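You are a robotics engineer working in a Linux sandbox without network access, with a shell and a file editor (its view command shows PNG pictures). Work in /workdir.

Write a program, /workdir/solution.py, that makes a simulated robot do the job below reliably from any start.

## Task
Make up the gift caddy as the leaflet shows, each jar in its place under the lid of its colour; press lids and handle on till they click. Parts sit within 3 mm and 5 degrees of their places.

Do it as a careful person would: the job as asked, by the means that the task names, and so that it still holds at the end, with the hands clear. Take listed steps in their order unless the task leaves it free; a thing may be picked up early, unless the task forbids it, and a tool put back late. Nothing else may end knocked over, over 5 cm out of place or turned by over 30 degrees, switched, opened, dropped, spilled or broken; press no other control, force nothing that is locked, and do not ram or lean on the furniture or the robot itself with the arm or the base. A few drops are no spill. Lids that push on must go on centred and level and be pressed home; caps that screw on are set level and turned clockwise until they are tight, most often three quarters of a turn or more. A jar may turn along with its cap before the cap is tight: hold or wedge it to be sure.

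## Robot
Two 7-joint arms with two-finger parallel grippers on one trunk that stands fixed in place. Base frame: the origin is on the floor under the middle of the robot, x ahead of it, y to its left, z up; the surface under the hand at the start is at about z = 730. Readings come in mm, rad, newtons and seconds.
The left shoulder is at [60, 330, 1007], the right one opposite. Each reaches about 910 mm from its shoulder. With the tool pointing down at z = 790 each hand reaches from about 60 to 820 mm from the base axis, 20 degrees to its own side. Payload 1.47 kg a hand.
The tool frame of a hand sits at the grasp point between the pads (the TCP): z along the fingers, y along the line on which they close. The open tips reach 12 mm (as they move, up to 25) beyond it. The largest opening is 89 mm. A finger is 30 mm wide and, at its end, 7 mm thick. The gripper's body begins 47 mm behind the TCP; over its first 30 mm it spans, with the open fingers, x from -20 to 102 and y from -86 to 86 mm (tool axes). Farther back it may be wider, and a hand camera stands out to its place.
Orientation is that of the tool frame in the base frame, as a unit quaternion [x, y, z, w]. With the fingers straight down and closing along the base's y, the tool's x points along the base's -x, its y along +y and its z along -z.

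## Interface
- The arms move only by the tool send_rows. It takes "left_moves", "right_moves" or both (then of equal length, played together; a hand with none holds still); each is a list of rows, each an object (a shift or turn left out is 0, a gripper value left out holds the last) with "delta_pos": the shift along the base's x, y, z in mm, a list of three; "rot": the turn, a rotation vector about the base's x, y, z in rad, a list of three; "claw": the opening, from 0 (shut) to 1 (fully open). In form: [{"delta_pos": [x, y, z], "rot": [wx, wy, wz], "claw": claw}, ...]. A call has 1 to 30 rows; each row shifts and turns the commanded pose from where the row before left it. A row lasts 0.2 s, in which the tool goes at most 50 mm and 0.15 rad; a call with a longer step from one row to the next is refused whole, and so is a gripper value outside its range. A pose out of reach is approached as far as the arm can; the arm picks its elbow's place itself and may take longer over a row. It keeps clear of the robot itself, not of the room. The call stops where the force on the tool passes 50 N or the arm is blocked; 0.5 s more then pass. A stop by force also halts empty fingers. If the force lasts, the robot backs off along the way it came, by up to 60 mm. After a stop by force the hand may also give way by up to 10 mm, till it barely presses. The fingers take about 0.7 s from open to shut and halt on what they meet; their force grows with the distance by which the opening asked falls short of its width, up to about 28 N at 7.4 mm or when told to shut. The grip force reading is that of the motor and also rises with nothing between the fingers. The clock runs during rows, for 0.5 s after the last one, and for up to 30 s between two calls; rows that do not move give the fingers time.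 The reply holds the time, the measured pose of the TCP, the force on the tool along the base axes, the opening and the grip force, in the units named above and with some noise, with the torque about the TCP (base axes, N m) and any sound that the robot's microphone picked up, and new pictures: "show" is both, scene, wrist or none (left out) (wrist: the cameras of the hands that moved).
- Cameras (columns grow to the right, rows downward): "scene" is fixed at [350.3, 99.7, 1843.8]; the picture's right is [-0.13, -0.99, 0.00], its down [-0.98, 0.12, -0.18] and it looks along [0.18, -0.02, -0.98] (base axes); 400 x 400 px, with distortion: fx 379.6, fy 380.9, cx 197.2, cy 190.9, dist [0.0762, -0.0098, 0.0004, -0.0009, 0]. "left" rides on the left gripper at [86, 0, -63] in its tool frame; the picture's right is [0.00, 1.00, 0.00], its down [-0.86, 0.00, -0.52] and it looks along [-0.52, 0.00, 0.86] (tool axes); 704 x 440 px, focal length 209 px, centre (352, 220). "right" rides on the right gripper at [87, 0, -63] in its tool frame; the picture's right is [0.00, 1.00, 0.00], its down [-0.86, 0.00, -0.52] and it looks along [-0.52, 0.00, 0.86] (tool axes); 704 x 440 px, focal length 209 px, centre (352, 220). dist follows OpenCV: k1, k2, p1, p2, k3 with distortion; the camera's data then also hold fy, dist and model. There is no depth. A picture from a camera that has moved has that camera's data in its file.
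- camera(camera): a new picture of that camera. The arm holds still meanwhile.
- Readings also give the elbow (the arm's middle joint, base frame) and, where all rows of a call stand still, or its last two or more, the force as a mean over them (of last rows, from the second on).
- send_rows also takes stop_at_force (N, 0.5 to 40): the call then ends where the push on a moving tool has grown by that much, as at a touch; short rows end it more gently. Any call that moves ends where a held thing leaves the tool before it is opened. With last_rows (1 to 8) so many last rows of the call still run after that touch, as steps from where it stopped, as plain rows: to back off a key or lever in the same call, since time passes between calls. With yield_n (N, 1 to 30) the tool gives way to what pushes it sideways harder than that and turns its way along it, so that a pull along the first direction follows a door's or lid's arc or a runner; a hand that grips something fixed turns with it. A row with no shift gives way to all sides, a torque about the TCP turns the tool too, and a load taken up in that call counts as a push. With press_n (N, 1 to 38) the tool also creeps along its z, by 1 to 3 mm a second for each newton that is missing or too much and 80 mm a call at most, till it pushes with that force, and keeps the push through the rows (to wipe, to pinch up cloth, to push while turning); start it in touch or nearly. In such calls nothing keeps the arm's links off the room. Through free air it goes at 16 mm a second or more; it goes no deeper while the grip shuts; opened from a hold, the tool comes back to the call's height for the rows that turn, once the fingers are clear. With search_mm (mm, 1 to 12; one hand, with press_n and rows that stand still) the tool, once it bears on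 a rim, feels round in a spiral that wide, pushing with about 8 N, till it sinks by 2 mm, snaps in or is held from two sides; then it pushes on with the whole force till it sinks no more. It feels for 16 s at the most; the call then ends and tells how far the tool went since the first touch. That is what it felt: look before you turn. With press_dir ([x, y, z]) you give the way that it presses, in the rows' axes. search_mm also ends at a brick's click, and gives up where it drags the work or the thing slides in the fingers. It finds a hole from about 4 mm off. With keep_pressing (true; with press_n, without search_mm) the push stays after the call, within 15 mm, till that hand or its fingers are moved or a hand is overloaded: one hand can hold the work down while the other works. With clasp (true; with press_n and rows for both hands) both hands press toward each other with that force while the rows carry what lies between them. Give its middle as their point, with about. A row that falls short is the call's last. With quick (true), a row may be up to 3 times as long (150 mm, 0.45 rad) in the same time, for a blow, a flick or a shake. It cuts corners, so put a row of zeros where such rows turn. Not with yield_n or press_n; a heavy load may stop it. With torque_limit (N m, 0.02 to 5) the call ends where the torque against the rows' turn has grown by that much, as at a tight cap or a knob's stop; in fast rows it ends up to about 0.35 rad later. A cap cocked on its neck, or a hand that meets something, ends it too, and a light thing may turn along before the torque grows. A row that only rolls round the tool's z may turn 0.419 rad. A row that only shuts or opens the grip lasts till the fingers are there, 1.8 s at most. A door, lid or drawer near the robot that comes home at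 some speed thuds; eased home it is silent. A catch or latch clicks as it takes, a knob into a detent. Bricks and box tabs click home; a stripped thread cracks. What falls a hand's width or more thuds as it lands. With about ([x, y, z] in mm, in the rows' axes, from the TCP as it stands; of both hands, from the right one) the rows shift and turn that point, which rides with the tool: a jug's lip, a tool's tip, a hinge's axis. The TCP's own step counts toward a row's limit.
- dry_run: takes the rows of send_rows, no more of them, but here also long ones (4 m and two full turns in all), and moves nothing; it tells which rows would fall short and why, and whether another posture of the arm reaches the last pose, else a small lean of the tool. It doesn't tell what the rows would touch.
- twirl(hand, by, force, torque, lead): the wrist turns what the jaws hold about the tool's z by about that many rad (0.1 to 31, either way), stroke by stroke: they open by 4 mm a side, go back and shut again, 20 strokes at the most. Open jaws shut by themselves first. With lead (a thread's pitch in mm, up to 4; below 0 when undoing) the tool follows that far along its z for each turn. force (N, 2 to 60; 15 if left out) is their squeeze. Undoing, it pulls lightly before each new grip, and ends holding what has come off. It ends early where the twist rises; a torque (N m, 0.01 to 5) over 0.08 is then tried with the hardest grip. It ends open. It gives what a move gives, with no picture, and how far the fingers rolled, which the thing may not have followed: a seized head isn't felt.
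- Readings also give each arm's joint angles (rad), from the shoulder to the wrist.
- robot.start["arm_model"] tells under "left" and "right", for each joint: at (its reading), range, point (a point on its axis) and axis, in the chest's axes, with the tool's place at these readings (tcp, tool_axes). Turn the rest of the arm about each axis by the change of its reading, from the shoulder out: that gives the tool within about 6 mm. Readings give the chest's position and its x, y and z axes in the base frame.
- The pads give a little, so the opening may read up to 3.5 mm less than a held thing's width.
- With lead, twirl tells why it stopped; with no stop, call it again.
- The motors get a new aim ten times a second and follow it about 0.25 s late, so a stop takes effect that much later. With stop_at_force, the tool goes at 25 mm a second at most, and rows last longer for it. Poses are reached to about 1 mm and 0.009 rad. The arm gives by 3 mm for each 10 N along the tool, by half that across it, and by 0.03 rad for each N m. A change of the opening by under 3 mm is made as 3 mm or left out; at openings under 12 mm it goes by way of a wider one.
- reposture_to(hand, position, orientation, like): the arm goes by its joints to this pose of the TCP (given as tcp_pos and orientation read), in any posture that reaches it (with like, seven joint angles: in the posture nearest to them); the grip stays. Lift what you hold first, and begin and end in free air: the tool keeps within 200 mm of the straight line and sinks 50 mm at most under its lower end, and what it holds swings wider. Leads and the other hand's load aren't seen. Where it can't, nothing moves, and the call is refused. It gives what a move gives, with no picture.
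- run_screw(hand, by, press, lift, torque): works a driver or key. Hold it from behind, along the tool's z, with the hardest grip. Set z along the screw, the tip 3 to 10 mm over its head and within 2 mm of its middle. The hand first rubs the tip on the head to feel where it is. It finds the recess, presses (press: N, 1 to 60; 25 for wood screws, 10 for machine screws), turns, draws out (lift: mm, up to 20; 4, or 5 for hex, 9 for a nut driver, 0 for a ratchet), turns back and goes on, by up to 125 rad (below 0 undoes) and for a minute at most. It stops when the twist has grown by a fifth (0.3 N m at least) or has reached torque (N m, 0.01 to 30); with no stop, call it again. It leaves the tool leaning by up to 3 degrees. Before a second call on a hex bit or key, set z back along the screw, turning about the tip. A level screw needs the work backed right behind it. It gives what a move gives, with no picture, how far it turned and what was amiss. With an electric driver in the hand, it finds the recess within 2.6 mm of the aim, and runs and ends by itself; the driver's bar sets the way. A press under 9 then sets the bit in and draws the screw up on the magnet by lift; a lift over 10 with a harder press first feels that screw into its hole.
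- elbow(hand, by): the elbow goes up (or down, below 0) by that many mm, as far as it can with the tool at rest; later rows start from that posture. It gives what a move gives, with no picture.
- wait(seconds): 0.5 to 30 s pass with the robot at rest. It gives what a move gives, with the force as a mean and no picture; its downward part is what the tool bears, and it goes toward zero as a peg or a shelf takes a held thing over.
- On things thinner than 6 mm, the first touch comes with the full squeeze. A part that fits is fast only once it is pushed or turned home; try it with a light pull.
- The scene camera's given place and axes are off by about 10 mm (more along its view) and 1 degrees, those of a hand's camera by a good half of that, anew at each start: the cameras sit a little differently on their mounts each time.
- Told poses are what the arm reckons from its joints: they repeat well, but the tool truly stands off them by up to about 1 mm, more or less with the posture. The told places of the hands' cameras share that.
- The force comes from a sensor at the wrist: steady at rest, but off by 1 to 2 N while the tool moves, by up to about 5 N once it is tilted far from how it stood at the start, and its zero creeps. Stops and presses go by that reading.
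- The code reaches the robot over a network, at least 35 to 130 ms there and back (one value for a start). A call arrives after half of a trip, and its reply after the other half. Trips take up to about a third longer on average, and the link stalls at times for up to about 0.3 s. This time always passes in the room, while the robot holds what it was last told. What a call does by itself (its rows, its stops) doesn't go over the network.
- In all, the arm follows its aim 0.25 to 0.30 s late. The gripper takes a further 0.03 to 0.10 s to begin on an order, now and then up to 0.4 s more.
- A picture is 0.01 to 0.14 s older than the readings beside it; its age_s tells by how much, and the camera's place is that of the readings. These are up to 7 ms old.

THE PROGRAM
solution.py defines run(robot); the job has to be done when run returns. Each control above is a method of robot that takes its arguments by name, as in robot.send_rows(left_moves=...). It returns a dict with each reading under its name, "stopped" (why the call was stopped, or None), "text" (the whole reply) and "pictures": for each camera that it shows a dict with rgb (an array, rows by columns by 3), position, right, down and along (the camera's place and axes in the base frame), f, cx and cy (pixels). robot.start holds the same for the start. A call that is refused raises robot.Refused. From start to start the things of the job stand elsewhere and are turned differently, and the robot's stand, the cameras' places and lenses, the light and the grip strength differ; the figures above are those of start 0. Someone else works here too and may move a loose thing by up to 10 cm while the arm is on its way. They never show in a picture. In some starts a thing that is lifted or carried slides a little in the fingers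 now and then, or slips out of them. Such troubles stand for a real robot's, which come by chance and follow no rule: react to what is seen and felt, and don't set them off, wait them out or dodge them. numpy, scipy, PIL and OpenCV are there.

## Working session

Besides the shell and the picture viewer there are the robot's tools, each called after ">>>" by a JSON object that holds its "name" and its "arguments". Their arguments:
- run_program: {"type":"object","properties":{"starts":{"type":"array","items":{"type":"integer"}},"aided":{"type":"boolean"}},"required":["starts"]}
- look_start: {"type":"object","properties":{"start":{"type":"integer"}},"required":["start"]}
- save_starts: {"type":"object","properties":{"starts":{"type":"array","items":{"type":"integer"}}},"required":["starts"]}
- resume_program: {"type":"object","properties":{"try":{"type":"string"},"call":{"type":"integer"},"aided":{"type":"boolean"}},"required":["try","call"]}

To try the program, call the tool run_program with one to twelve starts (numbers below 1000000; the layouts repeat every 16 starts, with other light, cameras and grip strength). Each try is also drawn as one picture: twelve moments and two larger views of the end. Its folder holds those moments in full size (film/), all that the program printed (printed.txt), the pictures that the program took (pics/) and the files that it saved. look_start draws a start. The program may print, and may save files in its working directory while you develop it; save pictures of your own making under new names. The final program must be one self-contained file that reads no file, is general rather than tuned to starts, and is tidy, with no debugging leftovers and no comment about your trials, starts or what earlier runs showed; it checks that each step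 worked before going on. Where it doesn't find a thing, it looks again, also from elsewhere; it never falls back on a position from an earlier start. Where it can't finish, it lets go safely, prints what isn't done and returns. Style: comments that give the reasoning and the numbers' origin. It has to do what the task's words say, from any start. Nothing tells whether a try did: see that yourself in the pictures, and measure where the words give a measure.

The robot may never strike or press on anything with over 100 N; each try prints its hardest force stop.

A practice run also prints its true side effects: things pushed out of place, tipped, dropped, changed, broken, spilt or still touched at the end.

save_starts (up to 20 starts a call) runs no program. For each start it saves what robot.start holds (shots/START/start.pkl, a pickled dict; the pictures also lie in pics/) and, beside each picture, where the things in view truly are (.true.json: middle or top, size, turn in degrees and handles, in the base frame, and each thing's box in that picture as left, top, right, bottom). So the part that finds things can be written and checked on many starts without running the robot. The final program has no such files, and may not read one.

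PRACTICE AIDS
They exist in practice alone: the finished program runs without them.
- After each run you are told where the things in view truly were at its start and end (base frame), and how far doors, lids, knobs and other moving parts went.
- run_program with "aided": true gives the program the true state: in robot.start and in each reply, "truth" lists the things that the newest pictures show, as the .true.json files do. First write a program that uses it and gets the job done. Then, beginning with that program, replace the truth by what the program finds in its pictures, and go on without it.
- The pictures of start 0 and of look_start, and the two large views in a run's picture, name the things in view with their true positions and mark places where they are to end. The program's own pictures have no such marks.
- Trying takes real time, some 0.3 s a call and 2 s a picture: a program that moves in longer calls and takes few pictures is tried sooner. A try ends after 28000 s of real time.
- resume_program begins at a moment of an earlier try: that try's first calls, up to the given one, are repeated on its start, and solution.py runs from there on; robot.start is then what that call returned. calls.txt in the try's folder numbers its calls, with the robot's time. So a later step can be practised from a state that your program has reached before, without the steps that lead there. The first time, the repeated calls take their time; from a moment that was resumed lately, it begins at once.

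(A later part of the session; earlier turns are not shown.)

```bash
cd /workdir && cat src/40_hand.py src/50_vision.py src/55_calibration.py src/60_search.py
```

```text
# ---------------------------------------------------------------- the hand (tool frame)

WIDE_OPEN = 88.8
PAD_WIDTH = 30.0


def tip_length(opening):
    """How far the tips reach beyond the TCP: they swing on 55 mm links, from 12 mm to 25 mm."""
    return np.sqrt(55 ** 2 - (opening / 2 - 8.9) ** 2) - 29.8


def fingers(opening):
    """Each finger as boxes: its 7 mm end, its shank, and the links that flare out behind it."""
    tip, inner = tip_length(opening), opening / 2
    steps = ((0, 12, 7), (12, 42, 14), (42, 60, 30), (60, 85, 45))   # from, to behind the tip; thickness
    return [box((-15, 15), (side * inner, side * (inner + thick)), (tip - back, tip - front))
            for side in (1, -1) for front, back, thick in steps]


HAND_BODY = [
    box((-26, 32), (-55, 55), (-90, -44)),       # housing, front part
    box((-38, 40), (-48, 48), (-190, -90)),      # housing, back part and flange
    box((-58, -33), (-19, 19), (-121, -81)),     # cable box
]
HAND_CAMERA = box((40, 114), (-46, 46), (-102, -60))
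CAMERA_AT = np.array([86.0, 0, -64])


@functools.cache
def hand_skin(opening):
    """Rows of a point on the hand and the radius that it stands for: the finger ends are known
    closely, the rest only to some 4 mm."""
    parts = fingers(opening)
    fine, coarse = parts[:2] + parts[4:6], parts[2:4] + parts[6:] + HAND_BODY + [HAND_CAMERA]
    return np.vstack([np.c_[points, np.full(len(points), radius)]
                      for solids, spacing, radius in ((fine, 8, 0), (coarse, 16, 4))
                      for points in (solid.skin(spacing) for solid in solids)])


def pinch(x, level, yaw, tilt, width):
    """The tool's pose, in a thing's frame, for taking it from above at x. The fingers' lowest
    corner is at the given level, and the more they lean, the nearer that corner they touch."""
    axes, slant = tool_axes(yaw, tilt), np.sin(np.radians(tilt))
    aside = np.clip(18 * slant, -7, 7)
    return pose((x, 0, level + PAD_WIDTH / 2 * abs(slant) - aside * slant) - axes @ (-aside, 0, tip_length(width)), axes)


def fingertips_on(point, axes):
    """The tool's pose in which the shut fingers touch a point from above; if they lean, with a corner."""
    return pose(point - axes @ (np.clip(-100 * axes[2, 0], -13, 13), 0, tip_length(0)), axes)


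# The outline of the open fingers' ends as the hand's own camera sees it. Their edges are rounded,
# so it lies a little inside the boxes above.
FINGER_OUTLINE = Shape([], [edge for s in (1, -1) for edge in (
    line((-11, s * 45.8, 12.2), (11, s * 45.8, 12.2), spacing=1),
    line((-15, s * 44.85, 7), (-15, s * 44.85, -20), spacing=1),
    line((15, s * 47.5, 10.2), (15, s * 50, 10.2), spacing=0.3),
    line((15, s * 52.1, 8), (15, s * 52.1, 2), spacing=0.5))])


# ---------------------------------------------------------------- pictures and edge fitting

def lookup(image, pixels):
    """Bilinear values of an image at an array of (column, row) places."""
    flat = pixels.reshape(-1, 2).astype(np.float32)
    # remap takes a table with fewer than 32767 rows and columns.
    table = np.resize(flat, (len(flat) // 512 + 1, 512, 2))
    values = cv2.remap(image, table, None, cv2.INTER_LINEAR, borderMode=cv2.BORDER_REPLICATE)
    return values.reshape(-1, *image.shape[2:])[:len(flat)].reshape(*pixels.shape[:-1], *image.shape[2:])


def tint(colours):
    """Colours as complex numbers: the angle is the hue, the size the saturation."""
    return colours @ np.exp(2j * np.pi / 3 * np.arange(3)) / (colours.max(axis=-1) + 1e-6)


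class View:
    """A hand camera's picture, the camera's pose, the parts of the hand that stand in the picture,
    and the colour that the bare table has for this camera."""

    def __init__(self, picture, camera, blind=(), white=None):
        self.rgb, self.camera, self.blind, self.white = picture["rgb"], camera, list(blind), white
        self.focal = picture["f"]
        # The told centre counts from the picture's corner, array indices from the first pixel's middle.
        self.centre = np.array([picture["cx"], picture["cy"]]) - 0.5
        self.smooth = cv2.GaussianBlur(self.rgb.astype(np.float32), (0, 0), 0.6)

    @property
    def eye(self):
        return self.camera[:3, 3]

    def project(self, points):
        local = (points - self.eye) @ self.camera[:3, :3]
        return self.centre + self.focal * local[..., :2] / np.maximum(local[..., 2:], 1e-3)

    def tints(self, points):
        return tint(lookup(self.smooth, self.project(points)) / self.white)

    def rays(self, pixels):
        """Unit rays through pixels, in the camera's own axes."""
        return unit(np.c_[(pixels - self.centre) / self.focal, np.ones(len(pixels))])

    def shows(self, points, others=()):
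        pixels = self.project(points)
        seen = ((pixels > 3) & (pixels < np.array(self.rgb.shape[1::-1]) - 4)).all(axis=1)
        for solids, grow in ((self.blind, 1.5), (others, -0.4)):
            for solid in solids:
                seen[seen] = ~solid.hides(self.eye, points[seen], grow)
        return seen

    def depths(self, solids):
        """How far each pixel sees until it meets one of the solids; 2 m at the most."""
        rows, columns = self.rgb.shape[:2]
        ends = carry(self.camera, 2000 * self.rays(np.mgrid[2:rows:4, 2:columns:4][::-1].reshape(2, -1).T))
        depths = 2000 * np.min([solid.entry(self.eye, ends, 1.5) for solid in solids], axis=0).astype(np.float32)
        return cv2.resize(cv2.erode(depths.reshape(rows // 4, -1), None), (columns, rows), interpolation=cv2.INTER_NEAREST)

    def clear(self):
        """1 at each pixel that the hand leaves free; 0 at the others and round the border."""
        return np.pad(self.depths(self.blind)[1:-1, 1:-1] == 2000, 1).astype(np.float32)

    def outline(self, edges, T):
        """Where the rows of an edge table lie for this view (base frame), and their directions."""
        points, ways, radii = carry(T, edges[:, :3]), edges[:, 3:6] @ T[:3, :3].T, edges[:, 6:]
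        across = np.cross(ways, points - self.eye)
        sight = 1 - (radii / np.linalg.norm(across, axis=1, keepdims=True)) ** 2
        # A rod that is seen end-on has no outline along it; such rows get no direction.
        return points + radii * unit(across) / np.sqrt(np.maximum(sight, 0.1)), ways * (sight > 0.1)


def nudge(freedom, amounts):
    """A small change of pose along the named freedoms (mm, degrees)."""
    change = dict.fromkeys(("x", "y", "z", "roll", "pitch", "yaw"), 0.0)
    change.update(zip(freedom, amounts))
    values = np.array(list(change.values()))
    return pose(values[:3], Rotation.from_rotvec(np.radians(values[3:])).as_matrix())


PROFILE_STEP = 0.5      # pixels
FAINT_EDGE = 0.035      # change of colour per pixel, as a share of the brightness, that counts half


def edge_profiles(shape, T, views, freedom, others, width):
    """For each visible edge point: how strong an edge the picture shows at each offset across
    it, and how many pixels it moves that way per unit of each freedom."""
    offsets = np.arange(-width, width + 0.1, PROFILE_STEP)
    solids = [solid.placed(T) for solid in shape.opaque] + list(others)
    strengths, slopes = [np.zeros((0, len(offsets) - 2))], [np.zeros((0, len(freedom)))]
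    for view in views:
        points, ways = view.outline(shape.edges, T)
        along = view.project(points + ways) - view.project(points)
        # An edge seen nearly end-on covers too few pixels to count.
        seen = view.shows(points, solids) & (np.linalg.norm(along, axis=1) > 0.2)
        if not seen.any():
            continue
        pixels, along = view.project(points[seen]), unit(along[seen])
        normals = along[:, ::-1] * (1, -1)
        across = pixels[:, None] + offsets[:, None] * normals[:, None]
        colours = sum(lookup(view.smooth, across + step * along[:, None]) for step in (-1, 0, 1)) / 3
        change = np.linalg.norm(colours[:, 2:] - colours[:, :-2], axis=2) / (2 * PROFILE_STEP)
        strengths.append(change / (np.linalg.norm(colours, axis=2).mean(axis=1, keepdims=True) + 60))
        moved = [view.project(view.outline(shape.edges[seen], T @ nudge(freedom, step))[0])
                 for step in 0.1 * np.eye(len(freedom))]
        slopes.append(np.array([((m - pixels) * normals).sum(axis=1) / 0.1 for m in moved]).T)
    return np.vstack(strengths), np.vstack(slopes)


def best_on_grid(strengths, slopes, spans):
    """The change of pose, each freedom within its span, that lays the most points on edges."""
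    pace = np.sqrt((slopes ** 2).mean(axis=0)) + 1e-6
    # Steps of about 0.8 pixels, but no more than some 10000 trials in all.
    most = int(10000 ** (1 / len(spans))) // 2
    counts = np.clip(np.ceil(spans * pace / 0.8), 1, most).astype(int)
    trials = np.array(list(itertools.product(*[np.linspace(-s, s, 2 * n + 1) for s, n in zip(spans, counts)])))
    thin = slice(None, None, len(slopes) // 500 + 1)
    scores = strengths[thin] / (strengths[thin] + FAINT_EDGE)
    columns = np.rint(trials @ slopes[thin].T / PROFILE_STEP).astype(int) + scores.shape[1] // 2
    total = scores[np.arange(len(scores)), np.clip(columns, 0, scores.shape[1] - 1)].mean(axis=1)
    # Of two equally good poses take the one nearer the guess.
    return trials[np.argmax(total - 0.01 * ((trials / spans) ** 2).sum(axis=1))]


def nearest_peaks(strengths):
    """Offset (pixels) and trust (0 to 1) of the edge that lies nearest the middle of each profile."""
    left, mid, right = strengths[:, :-2], strengths[:, 1:-1], strengths[:, 2:]
    offsets = (np.arange(mid.shape[1]) - mid.shape[1] // 2) * PROFILE_STEP
    trust = (mid >= left) * (mid > right) * mid ** 2 / (mid ** 2 + FAINT_EDGE ** 2)
    pick = np.arange(len(mid)), np.argmax(trust / (1 + offsets ** 2), axis=1)
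    summit = (right - left) / (2 * (2 * mid - left - right) + 1e-9) * PROFILE_STEP
    return np.where(trust[pick] > 0, offsets[pick[1]] + summit[pick], 0), trust[pick]


def fit(shape, T, views, spans, others=()):
    """Lays a shape's edges on the pictures' edges. spans tells, by freedom in the shape's own
    frame, how far the pose may be off. Gives the pose and its support: the share of the edges
    in view that the pictures bear out, 0 if too little is in view."""
    freedom, spans = list(spans), np.array(list(spans.values()), float)
    strengths, slopes = edge_profiles(shape, T, views, freedom, others, 2)
    if len(slopes) < 12:
        return T, 0.0
    width = min(40, int(np.percentile(np.abs(slopes) @ spans, 90)) + 2)
    amounts = best_on_grid(*edge_profiles(shape, T, views, freedom, others, width), spans)
    for tolerance in (1.0, 0.7, 0.5, 0.5):
        strengths, slopes = edge_profiles(shape, T @ nudge(freedom, amounts), views, freedom, others, 3)
        if len(slopes) < 12:
            return T, 0.0
        offsets, trust = nearest_peaks(strengths)
        weights = trust / (1 + (offsets / tolerance) ** 2) ** 2
        # A freedom that the pictures hardly show stays near the guess.
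        hold = 4 / spans ** 2
        normal = slopes.T @ (slopes * weights[:, None]) + np.diag(hold)
        amounts = amounts + np.linalg.solve(normal, slopes.T @ (weights * offsets) - hold * amounts)
    return T @ nudge(freedom, amounts), float(np.mean(trust * (np.abs(offsets) < 0.8)))


# ---------------------------------------------------------------- finding the camera's true mount

def matched_rays(views):
    """Features that two views share: both views' numbers and the ray in each (camera axes)."""
    sift = cv2.SIFT_create(contrastThreshold=0.02, enable_precise_upscale=True)
    found = []
    for view in views:
        keys, codes = sift.detectAndCompute(cv2.cvtColor(view.rgb, cv2.COLOR_RGB2GRAY), None)
        pixels = np.array([key.pt for key in keys])
        found.append((pixels, np.sqrt(codes / codes.sum(axis=1, keepdims=True))))
    rows = []
    for i, j in itertools.combinations(range(len(views)), 2):
        pairs = cv2.BFMatcher().knnMatch(found[i][1], found[j][1], k=2)
        clear = [(a.queryIdx, a.trainIdx) for a, b in pairs if a.distance < 0.75 * b.distance]
        first, second = np.array(clear, int).reshape(-1, 2).T
        u, v = found[i][0][first], found[j][0][second]
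        # What stays at its place in the picture is part of the hand.
        rows.append(np.c_[np.tile((i, j), (len(u), 1)), views[i].rays(u), views[j].rays(v)][
            np.linalg.norm(u - v, axis=1) > 4])
    return np.vstack(rows)


def crossings(cameras, matches):
    """Where each match's two rays pass each other, and the angle (rad) by which they miss."""
    A, B = cameras[matches[:, 0].astype(int)], cameras[matches[:, 1].astype(int)]
    a = np.einsum("nij,nj->ni", A[:, :3, :3], matches[:, 2:5])
    b = np.einsum("nij,nj->ni", B[:, :3, :3], matches[:, 5:8])
    base, normal = B[:, :3, 3] - A[:, :3, 3], np.cross(a, b)
    square = (normal ** 2).sum(axis=1) + 1e-12
    s, t = ((np.cross(base, ray) * normal).sum(axis=1) / square for ray in (b, a))
    miss = (unit(normal) * base).sum(axis=1) / np.hypot(s, t)
    return A[:, :3, 3] + s[:, None] * a, np.where((s > 60) & (t > 60), miss, 1.0)


def calibrate(pictures, tools, mount):
    """The camera's pose in the tool frame, from pictures taken at the given tool poses with the
    fingers wide open, starting from the told mount. Also gives points of the room, triangulated.

    The room's features, seen from several sides, fix how the camera is turned but only roughly
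    where it sits; the fingers, whose size is known, then fix the place to a few tenths of a mm."""
    views = [View(picture, tool @ mount) for picture, tool in zip(pictures, tools)]
    matches = matched_rays(views)
    points, miss = crossings(np.array([view.camera for view in views]), matches)
    matches = matches[(np.abs(miss) < 0.06) & (np.abs(points[:, 2] - TABLE - 150) < 220)]
    # Of all pictures' median only the hand is left sharp.
    median = dict(pictures[0], rgb=np.median([picture["rgb"] for picture in pictures], axis=0))

    def poses(x):
        changes = x.reshape(-1, 6)
        turns = Rotation.from_rotvec(np.radians(changes[:, 3:])).as_matrix()
        own, *slack = [pose(change[:3], turn) for change, turn in zip(changes, turns)]
        return mount @ own, np.array([tool @ play @ mount @ own for tool, play in zip(tools, slack)])

    def misfit(x, softness, spread):
        pixels = crossings(poses(x)[1], matches)[1] * views[0].focal / softness
        return np.r_[np.sign(pixels) * np.sqrt(np.log1p(pixels ** 2)) * softness / 0.3, x / spread]

    # Each told tool pose may be off by some 0.5 mm and 0.1 degrees of its own.
    play = np.tile([0.5] * 3 + [0.1] * 3, len(tools))
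    x = np.zeros(6 + len(play))
    for softness, place_spread, span in ((8, 15, 0), (3, 15, 0), (1, 15, 7), (0.5, 0.1, 2), (0.5, 0.1, 1)):
        spread = np.r_[[place_spread] * 3, [1.0] * 3, play]
        x = least_squares(misfit, x, args=(softness, spread), x_scale=spread, max_nfev=12).x
        if span:
            mount, x[:6] = poses(x)[0], 0
            off = fit(FINGER_OUTLINE, pose(), [View(median, mount)], dict(x=span, y=span, z=span))[0]
            mount = shifted(mount, -off[:3, 3])
    points, miss = crossings(poses(x)[1], matches)
    return mount, points[np.abs(miss) * views[0].focal < 0.7]


# ---------------------------------------------------------------- searching the table

class Plan:
    """A part of the table as if seen from straight above. Each view is laid onto a level plane;
    only the edges that truly lie at that plane's height fall on each other in all of them."""

    CELL = 2.0

    def __init__(self, views, low, high):
        self.views, self.corner = views, np.array(low, float)
        self.size = tuple(int(n) for n in (np.array(high) - low) / self.CELL)
        self.places = np.dstack(np.meshgrid(*[np.arange(n) for n in self.size])) * self.CELL + self.corner
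        self.edges = functools.cache(self.edges)

    def laid(self, view, z):
        """The view's colours on the plane, and how sharply it sees each cell (0: not at all)."""
        lens = np.array([[view.focal, 0, view.centre[0]], [0, view.focal, view.centre[1]], [0, 0, 1]])
        cells = np.array([[self.CELL, 0, self.corner[0]], [0, self.CELL, self.corner[1]], [0, 0, z], [0, 0, 1]])
        warp = lens @ inverse(view.camera)[:3] @ cells
        colours, clear = (cv2.warpPerspective(image, warp, self.size, flags=cv2.INTER_LINEAR | cv2.WARP_INVERSE_MAP)
                          for image in (view.smooth, view.clear))
        height, aside = view.eye[2] - z, self.places - view.eye[:2]
        ahead = aside @ view.camera[:2, 2] > height * view.camera[2, 2]
        # The solid angle under which the camera sees a cell, scaled to 1 for 300 mm straight below.
        angle = 300 ** 2 * max(height, 0) / ((aside ** 2).sum(axis=2) + height ** 2) ** 1.5
        return colours, (clear * ahead * angle).astype(np.float32)

    def edges(self, z):
        """For each cell a complex number: its size tells how clear an edge lies there at this
        height, its angle is twice the edge's direction, so that dark and light sides count alike."""
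        total, weights = 0, 0.05
        for view in self.views:
            colours, weight = self.laid(view, z)
            dx, dy = (cv2.Sobel(colours, -1, *order, scale=1 / 8) for order in ((1, 0), (0, 1)))
            doubled = ((dy - 1j * dx) ** 2).sum(axis=2)
            strength = np.sqrt(np.abs(doubled)) / (np.linalg.norm(colours, axis=2) + 60)
            total = total + weight * doubled / (np.abs(doubled) + 1e-6) * strength / (strength + FAINT_EDGE)
            weights = weights + weight
        return total / weights

    def places_for(self, shape, base, levels, yaws, count):
        """The likeliest poses of a shape that stands at height base, judged by its level edges at
        the given heights above that; each height counts alike."""
        rows = [shape.edges[(np.abs(shape.edges[:, 2] - level) < 1) & (np.abs(shape.edges[:, 5]) < 0.7)] for level in levels]
        padded = [fft.next_fast_len(n + 80) for n in self.size[::-1]]
        fields = [fft.fft2(self.edges(base + level), padded) for level in levels]
        scores = []
        for yaw in yaws:
            spectrum = 0
            for field, edges in zip(fields, rows):
                ways = (edges[:, 3] + 1j * edges[:, 4]) * np.exp(1j * np.radians(yaw))
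                points = (edges[:, 0] + 1j * edges[:, 1]) * np.exp(1j * np.radians(yaw)) + 1j * ways * edges[:, 6]
                stencil = np.zeros(padded, np.complex64)
                cells = [np.rint(part / self.CELL).astype(int) for part in (points.imag, points.real)]
                np.add.at(stencil, tuple(cells), ways ** 2 / len(edges) / len(levels))
                spectrum = spectrum + field * np.conj(fft.fft2(stencil))
            scores.append(fft.ifft2(spectrum).real[:self.size[1], :self.size[0]].astype(np.float32))
        best, turn = np.max(scores, axis=0), np.argmax(scores, axis=0)
        peaks = np.argwhere((best == cv2.dilate(best, np.ones((13, 13)))) & (best > 0.03))
        peaks = sorted(map(tuple, peaks), key=lambda cell: -best[cell])[:count]
        return [standing(*self.places[cell], base, yaws[turn[cell]]) for cell in peaks]
```

```bash
cd /workdir && cat src/62_reading.py src/65_things.py
```

```text
# ---------------------------------------------------------------- reading the pictures

# For each colour, with the table taken as white: its hue in degrees (red 0, green 120), how far that
# may be off, and the saturation that sets it apart from the wood. The dividers' pale wood has a hue
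# of 36, more where it is overexposed; the caddy's dark wood has 26.
COLOURS = dict(red=(1, 20, 0.4), orange=(23, 20, 0.6), yellow=(50, 20, 0.55), green=(124, 20, 0.2),
               blue=(-140, 20, 0.2), pink=(-28, 20, 0.2), pale=(48, 17, 0.13))


def white_of(views):
    """The colour of the table, which is mostly bare, in the view where it is least shaded."""
    spots = np.array(list(itertools.product(range(330, 850, 20), range(-450, 450, 20), [TABLE])))
    return max((np.median(lookup(view.smooth, view.project(spots[view.shows(spots)])), axis=0) for view in views), key=sum)


def tint_at(paint, T, views, solids):
    """The prevailing tint of a thing's paint at T; a patch counts only in the views that see it,
    and not just edge-on."""
    points, facing = carry(T, paint[:, :3]), unit(paint[:, 3:]) @ T[:3, :3].T
    tints = np.concatenate([view.tints(points)[view.shows(points, solids) & ((unit(view.eye - points) * facing).sum(axis=1) > 0.2)]
                            for view in views])
    return np.median(tints.real) + 1j * np.median(tints.imag) if len(tints) else 0j


def mismatch(found, colour):
    """Below 1 if a tint passes for that colour; a nearly grey one passes for none."""
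    hue, slack, _ = COLOURS[colour]
    return abs(wrapped(np.degrees(np.angle(found)) - hue)) / slack + 4 * (abs(found) < 0.14)


class Silhouette:
    """Tells where a thing of one colour lies, however it has fallen: where its paint covers the most
    pixels of that colour in the views, and the fewest others that no known solid accounts for."""

    def __init__(self, paint, colour, views, solids):
        self.middle = paint[:, :3].mean(axis=0)
        self.rng, self.views, self.maps = np.random.default_rng(0), views, []
        self.paint = self.rng.permutation(paint - (*self.middle, 0, 0, 0)).astype(np.float32)
        for view in views:
            tints = tint(cv2.GaussianBlur(view.smooth, (0, 0), 0.6) / view.white)
            has = (mismatch(tints, colour) < 1) & (np.abs(tints) > COLOURS[colour][2])
            self.maps.append(np.dstack([has * view.clear, ~has, view.depths(solids) * view.clear]))

    def discount(self, points):
        """The colour won't count where it may be that of another thing, given by its points."""
        for view, layers in zip(self.views, self.maps):
            own = np.ones(layers.shape[:2], np.float32)
            cv2.fillConvexPoly(own, cv2.convexHull(view.project(points).clip(-2000, 2000).astype(np.int32)), 0)
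            layers[..., 0] *= cv2.erode(own, None)

    def covers(self, places, turns, blur=0.5, patches=None):
        """The score of each pose of the thing's middle. On blurred pictures a thin thing would drown
        in its surroundings, so these count the less against it."""
        points, facing = (self.paint[:patches, i:i + 3] @ turns.as_matrix().swapaxes(1, 2) for i in (0, 3))
        # It rests on the table, or at most on a jar in the caddy.
        places[:, 2] = np.clip(places[:, 2], TABLE - points[..., 2].min(axis=1), TABLE + 80 + self.middle[2])
        points, total = points + places[:, None], 0
        for view, layers in zip(self.views, self.maps):
            layers = np.dstack([cv2.GaussianBlur(layers[..., :2], (0, 0), blur), layers[..., 2]])
            pro, contra, depths = lookup(layers, view.project(points)).transpose(2, 0, 1)
            sight = view.eye - points
            far = np.linalg.norm(sight, axis=2)
            votes = pro * (far < depths + 8 * blur + 6) - contra / (1 + blur) * (far < depths + 3)
            total += (votes * (facing * sight).sum(axis=2).clip(0) / far ** 3).sum(axis=1)
        return total

    def score(self, T):
        return self.covers(carry(T, [self.middle]), Rotation.from_matrix([T[:3, :3]]))[0]

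    def search(self, low, high):
        """The best poses over a part of the table. Random poses climb by random steps, at first on
        blurred pictures and with few patches; the steps shrink, and the worse poses drop out."""
        spots = self.rng.uniform((*low, TABLE), (*high, TABLE + 100), (int(np.prod(np.subtract(high, low))), 3))
        likely = sum(lookup(layers[..., 0], view.project(spots)) for view, layers in zip(self.views, self.maps))
        places, turns = spots[np.argsort(-likely)[:4000]], Rotation.random(4000, self.rng)
        keep, levers = np.argsort(-self.covers(places, turns, 5, 80)), self.paint[:, :3].std(axis=0) @ (1 - np.eye(3))
        for count, reach in zip(np.geomspace(120, 6, 24).astype(int), np.geomspace(20, 2, 24)):
            tries = np.repeat(keep[:count], 32)
            # Each pose also competes as it is.
            steps = self.rng.normal(size=(len(tries), 6)) * reach * self.rng.random((len(tries), 6)) ** 2
            steps[::32] = 0
            turns = turns[tries]
            places, turns = places[tries] + turns.apply(steps[:, :3]), turns * Rotation.from_rotvec(steps[:, 3:] / levers)
            scores = self.covers(places, turns, reach / 4, 9000 // count).reshape(count, -1)
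            keep = (32 * np.arange(count) + scores.argmax(axis=1))[np.argsort(-scores.max(axis=1))]
        return [pose(places[i] - turns[i].apply(self.middle), turns[i].as_matrix()) for i in keep]


def pocket_sign(T, views):
    """Above 0 if the caddy at T has its pocket on its -x side, where it breaks the even look of
    the wall's foot (by 30 % and more; shadows alone make 10 %). 0 if that side is not in view."""
    spots = carry(T, list(itertools.product((-79, -82.5, -85), (-80, -60, 60, 80, -25, -8, 8, 25), [20])))
    changes = []
    for view in views:
        if view.shows(spots, CADDY.at(T)).all():
            beside, pocket = lookup(view.smooth, view.project(spots)).reshape(3, 2, 4, 3).mean(axis=2).swapaxes(0, 1)
            changes.append(np.linalg.norm(pocket - beside) / np.linalg.norm(beside) - 0.2)
    return np.median(changes) if changes else 0.0


def print_sign(T, views):
    """Above 0 if the card at T has its print on its -y face: the brightness then varies by over
    10 %, on the plain face by under 5 %. 0 if that face is not in view."""
    spots = carry(T, list(itertools.product(range(-28, 29, 2), [-2], range(22, 62, 2))))
    greys = [lookup(view.smooth, view.project(spots)).sum(axis=1) for view in views
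             if unit(spots[0] - view.eye) @ T[:3, 1] > 0.25 and view.shows(spots).all()]
    return np.median([grey.std() / grey.mean() - 0.07 for grey in greys]) if greys else 0.0


def notch_sign(shape, T, views):
    """The higher, the better the views bear out a divider with its notches where T has them."""
    return fit(shape, T, views, dict(x=0.5))[1]


def foot_sign(T, views):
    """The higher, the likelier a lying jar has its foot where T has it. The crackers colour that
    place from every side; as far from the label the other way, some view sees only the table."""
    spots = carry(T, list(itertools.product(range(-14, 15, 4), range(-14, 15, 4), (8, 11, 14))))
    return min((np.abs(view.tints(spots)).mean() for view in views if view.shows(spots).all()), default=0.08)


def hollow_sign(T, views):
    """Above 0 if a lid has its open side where T has it. A view into that side shows the inner
    wall darker by 30 % and more, while the top is even to within 10 %."""
    votes = 0.0
    for view in views:
        facing = unit(view.eye - carry(T, LID_HEIGHT / 2 * UP)) @ T[:3, 2]
        spots = carry(T, [(radius * c, radius * s, LID_HEIGHT * (facing > 0)) for c, s in ring(40) for radius in (12, 19, 23)])
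        if abs(facing) > 0.35 and view.shows(spots).all():
            grey = lookup(view.smooth, view.project(spots)).max(axis=1)
            votes += np.sign(facing) * np.clip(np.percentile(grey, 8) / np.median(grey) - 0.84, -0.1, 0.15)
    return votes


def find_leaflet(points, views, near):
    """The leaflet's pose: the steep plane that holds most of the room's points around `near`."""
    points = points[(points[:, 2] > TABLE + 35) & (np.linalg.norm(points[:, :2] - near[:2], axis=1) < 380)]
    a, b, c = points[np.random.default_rng(0).integers(len(points), size=(3, 400))]
    normals = unit(np.cross(b - a, c - a))
    close = np.abs(normals @ points.T - (normals * a).sum(axis=1, keepdims=True)) < 4
    steep = np.linalg.norm(normals[:, :2], axis=1) > 0.7
    points = points[close[np.argmax(close.sum(axis=1) * steep)]]
    middle = points.mean(axis=0)
    back = np.linalg.svd(points - middle, full_matrices=False)[2][2]
    back = back * np.sign(back[0])
    across = unit(np.cross(back, UP))
    rising = np.cross(across, back)
    foot = middle - rising * (middle[2] - TABLE) / rising[2]
    foot = foot + across * np.mean(np.percentile((points - foot) @ across, (2, 98)))
    return fit(LEAFLET, pose(foot, np.c_[across, back, rising]), views, dict(x=70))[0]


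def find_wall(plan):
    """The wall, which stands just beyond the long straight edge of the table on the left."""
    along_x = plan.edges(TABLE).real.mean(axis=1) * (plan.places[:, 0, 1] > 400)
    edge = plan.places[np.argmax(along_x), 0, 1] if along_x.max() > 0.25 else plan.places[-1, 0, 1]
    return box((-500, 1500), (edge + 18, edge + 300), (0, 2000))


class Clutter:
    """Whatever else lies on the table: the places where no view sees the bare top though no known
    thing hides it. It serves as a solid of a finger's length in height."""

    T, reach, TOP = pose(), np.inf, TABLE + 45

    def __init__(self, plan, known):
        bare = np.zeros(plan.size[::-1], bool)
        for view in plan.views:
            colours, weight = plan.laid(view, TABLE)
            colours = colours / view.white
            bare |= (weight > 0.05) & (np.abs(tint(colours)) < 0.15) & (colours.max(axis=2) > 0.33)
        spots = np.c_[plan.places[~bare], np.full((~bare).sum(), TABLE + 2)]
        hidden = ~np.any([view.shows(spots, known) for view in plan.views], axis=0)
        bare[~bare] = hidden | (np.min([solid.distance(spots) for solid in known], axis=0) < 8)
        bare = cv2.morphologyEx(bare.astype(np.uint8), cv2.MORPH_CLOSE, np.ones((3, 3)))
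        self.corner, self.room = plan.corner, cv2.distanceTransform(bare, cv2.DIST_L2, 5) * plan.CELL

    def distance(self, points):
        return np.hypot(lookup(self.room, (points[:, :2] - self.corner) / Plan.CELL), np.maximum(points[:, 2] - self.TOP, 0))


# ---------------------------------------------------------------- kinds of things

# A fit's support from which on a thing counts as seen, and that which will do just where it is expected.
SURE, FAINT = 0.4, 0.25


@dataclasses.dataclass
class Kind:
    shape: Shape
    levels: tuple               # heights of the level edges by which it is searched for
    width: int                  # between the pads
    gaps: tuple = ()            # the opening to come with, and the one to let go with
    grasps: list = ()           # the tool's poses in its frame
    turns: list = (pose(),)     # the turns that leave it the same
    leans: list = (pose(),)     # how it may give way when it is gripped
    half: float = 0.0           # of a flat part: half its length
    paint: np.ndarray = None    # the patches that show its colour
    sure: float = SURE          # the support with which it counts as seen, also a little off its known place
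    sign: object = None         # tells from the views if a pose is right, rather than that pose flipped
    flip: np.ndarray = None
    steepest: float = 42.0      # tilted by more degrees than this, it has fallen over
    fallen: "Kind" = None       # what it is when it has fallen over
    spare: "Kind" = None        # the same thing in another grip, for getting it out of a tight spot
    lies: np.ndarray = None     # of a fallen kind: its axes when it lies flat
    rolls: tuple = (0, 180)     # of a fallen kind: the turns about its own z (degrees) that leave it the same
    righted: list = ()          # of a fallen round kind: the poses on the table to which one grip can turn it
    sink: float = 0.0           # how far the tips press on beyond the grasp, to feel the table

    @property
    def is_round(self):
        return len(self.turns) > 2

    @property
    def rests(self):
        """Some poses in which it can be set on the table as it is."""
        rest = pose() if self.lies is None else self.shape.resting(self.lies)
        return [rest] if self.is_round else [turn @ rest for turn in ANY_WAY[::3]]

    def when(self, T):
        """The kind that it is in this pose."""
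        return self.fallen.when(T) if self.fallen and tilt_of(T) > self.steepest else self

    def as_gripped(self, T):
        """The poses that it may take as the pads close on it. A flat part that leans is straightened,
        and slides up between them by as much as its foot would sink."""
        ways = [T @ lean for lean in self.leans]
        if self.lies is None and not self.is_round and tilt_of(T) > 8:
            axis, pivot = unit(np.cross(T[:3, 2], UP)), carry(T, 0.75 * self.levels[0] * UP)
            straightened = [swung(axis, share * min(tilt_of(T), 36), pivot) @ T for share in (0.5, 1)]
            ways += [way @ pose((T - way)[2, 3] / way[2, 2] * UP) for way in straightened]
        return ways

    def face_up(self, T):
        """Of the poses in which a fallen thing is the same, the one that its grasps are meant for."""
        if self.lies is None:
            return T
        return max((T @ standing(0, 0, 0, roll) for roll in self.rolls), key=lambda T: T[2, :3] @ self.lies[2])

    def right_way(self, T, views):
        if not self.sign:
            return self.face_up(T)
        return max(self.face_up(T), self.face_up(T @ self.flip), key=lambda T: self.sign(T, views))


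ANY_WAY = [standing(0, 0, 0, yaw) for yaw in range(-180, 180, 15)]
ROUND_TILTS = (-16, -8, 0, 8, 15, 22, 30, 38, 46, 53, 60)
BOTH_WAYS = [pose(), standing(0, 0, 0, 180)]


def pinches(offsets, levels, tilts, width, yaws=(0,)):
    return [pinch(x, level, yaw, tilt, width) for x, level, tilt, yaw in itertools.product(offsets, levels, tilts, yaws)]


# The fingers lean to reach far. On a jar they stay 2 mm above the caddy's rim, on a lid 2 mm above
# the table. A short divider is taken beside its middle, where the long one will cross it; the card
# near an end, so that the finger behind it finds room between two lids.
JARS = Kind(JAR, (JAR_HEIGHT, *BAND), 54, (78, 64), pinches([0], [RIM - FLOOR + 2], (*ROUND_TILTS, 67), 54),
            ANY_WAY, paint=cylinder(JAR_RADIUS + 0.3, *BAND).coat(4, (0, 1)))
LIDS = Kind(LID, (12.8,), 58, (80, 68), pinches([0], [2], ROUND_TILTS, 58),
            ANY_WAY, paint=cylinder(28.5, 0, LID_HEIGHT).coat(4), steepest=100,
            sign=hollow_sign, flip=swung(X, 180, LID_HEIGHT / 2 * UP))
LONG, SHORT = (
    Kind(shape, (40,), 4, (28, 20), pinches(offsets, (10, 20), (0, 12, 24, 36, 46), 4), BOTH_WAYS, half=half,
         paint=shape.solids[0].coat(4))
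    for shape, offsets, half in ((LONG_DIVIDER, (0, -58, 58), 105), (SHORT_DIVIDER, (-26, 26), 69)))
CARDS = Kind(CARD, (68,), 3, (24, 13), pinches((-28, 28), [58], (0,), 3, (0, 180)),
             leans=[swung(X, lean, 63 * UP) for lean in (0, -6, -10, -13, 6, 10, 13)], half=35,
             sign=print_sign, flip=BOTH_WAYS[1])
HANDLES = Kind(HANDLE, (BAR,), 16, (50, 40), pinches((0, -25), [BAR - 19], (0, 15, 30, 45, 55, 65, 72), 16), BOTH_WAYS, half=123,
               paint=HANDLE.solids[-1].coat(4))
CADDIES = Kind(CADDY, (RIM,), 6, (30, 26), [standing(0, 0, 0, yaw) @ pose(109 * Y) @ grasp for yaw in (0, 180)
                                            for grasp in pinches((-34, 34), [18], (-8, -4, 0, 4, 8), 6, (0, 180))], half=134,
               sure=0.5, sign=pocket_sign, flip=BOTH_WAYS[1])


def can_fall(kind, lies, where, grasps, **changes):
    """Tells how a kind is taken when it has fallen over; the grasps count from a height on its own axis."""
    kind.fallen = dataclasses.replace(kind, **dict(
        dict(lies=lies, levels=(), turns=[pose()], grasps=[pose(where * UP, lies.T) @ grasp for grasp in grasps]), **changes))


def edge_pinches(inner, outer):
    """Grasps across a divider's long edges, beside where the other hand will take it over. They are
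    also rolled, for one that lies aslant; toward its top edge only at an end and with the camera
    outward, or the other hand would find no room."""
    return [pose(axes=spin(X, roll)) @ pinch(x, level - 20 * np.sin(np.radians(abs(roll))), yaw, 0, 40)
            for roll, level in itertools.product((0, -14, 14, -28, 28), (-0.8, 0.5))
            for x, yaw in itertools.product((-outer, -inner, inner, outer), (0, 180))
            if roll <= 0 or x == (-outer if yaw else outer)]


# An edge pinch would buckle the card, so the card is taken up only where it still stands or leans.
for divider, offsets in ((LONG, (42, 88)), (SHORT, (20, 52))):
    can_fall(divider, spin(X, 90), 20, edge_pinches(*offsets), width=40, gaps=(53, 53), sink=6,
             flip=swung(X, 180, 20 * UP), sign=functools.partial(notch_sign, divider.shape))
can_fall(HANDLES, spin(X, 90), BAR, pinches((-25, 25), [-5], (0, 15, 30), 16, (0, 180)), gaps=(36, 36))
can_fall(JARS, spin(Y, 90), 38, pinches((0, -12), [-15], (0, -10, -20, -32, -44, 15, 30), 54, (0, 180)), shape=LYING_JAR, gaps=(74, 68),
         rolls=range(360), sign=foot_sign, flip=swung(X, 180, np.mean(BAND) * UP), steepest=138, righted=ANY_WAY)
# What is upside down is first set on its side. A lid's top then faces the robot, from where it can be taken again.
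can_fall(JARS.fallen, spin(X, 180), JAR_HEIGHT, pinches([0], [RIM - FLOOR + 2], (0, 30, 46, 58, 67, -25), 54), shape=UPTURNED_JAR,
         gaps=JARS.gaps, turns=ANY_WAY, rolls=[0], sign=None, righted=JARS.fallen.rests)
can_fall(LIDS, spin(X, 180), LID_HEIGHT, pinches([0], [2], (0, 30, 46, 58, -25), 58), turns=ANY_WAY,
         righted=[turn @ LID.resting(spin(Y, -90), 0.8) for turn in ANY_WAY[8:17]])
# A jar that has rolled against something is taken by its ends. The pads reach 17 mm past its axis,
# so that they bear on the rim of its mouth.
JARS.fallen.spare = dataclasses.replace(JARS.fallen, width=70, gaps=(88, 82), grasps=[
    pose(JAR_HEIGHT / 2 * UP, spin(Y, 90).T @ tool_axes(yaw, tilt)) @ pose((17 - tip_length(70)) * UP)
    for yaw in (90, -90) for tilt in (0, 15, 30, 45, 58, -15)])


class Thing:
    """A part of the kit. It stands by itself, or rides with a parent: a hand, the caddy, a jar."""

    def __init__(self, name, kind, seat=None, colour=None):
        self.name, self.seat, self.colour = name, seat, colour
        self.kind = self.upright_kind = kind
        self.parent, self.local, self.origin = None, None, None
        self.lost = self.done = False
        self.futile = []        # the directions in which it has been dragged in vain

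    @property
    def pose(self):
        return self.parent.pose @ self.local if self.parent else self.local

    def put(self, T, parent=None):
        self.parent, self.local = parent, inverse(parent.pose) @ T if parent else T

    def lay(self, T):
        """It rests by itself in this pose, which also tells its kind."""
        self.kind, self.lost = self.upright_kind.when(T), False
        self.put(self.kind.face_up(T))

    def solids(self):
        return self.kind.shape.at(self.pose)
```

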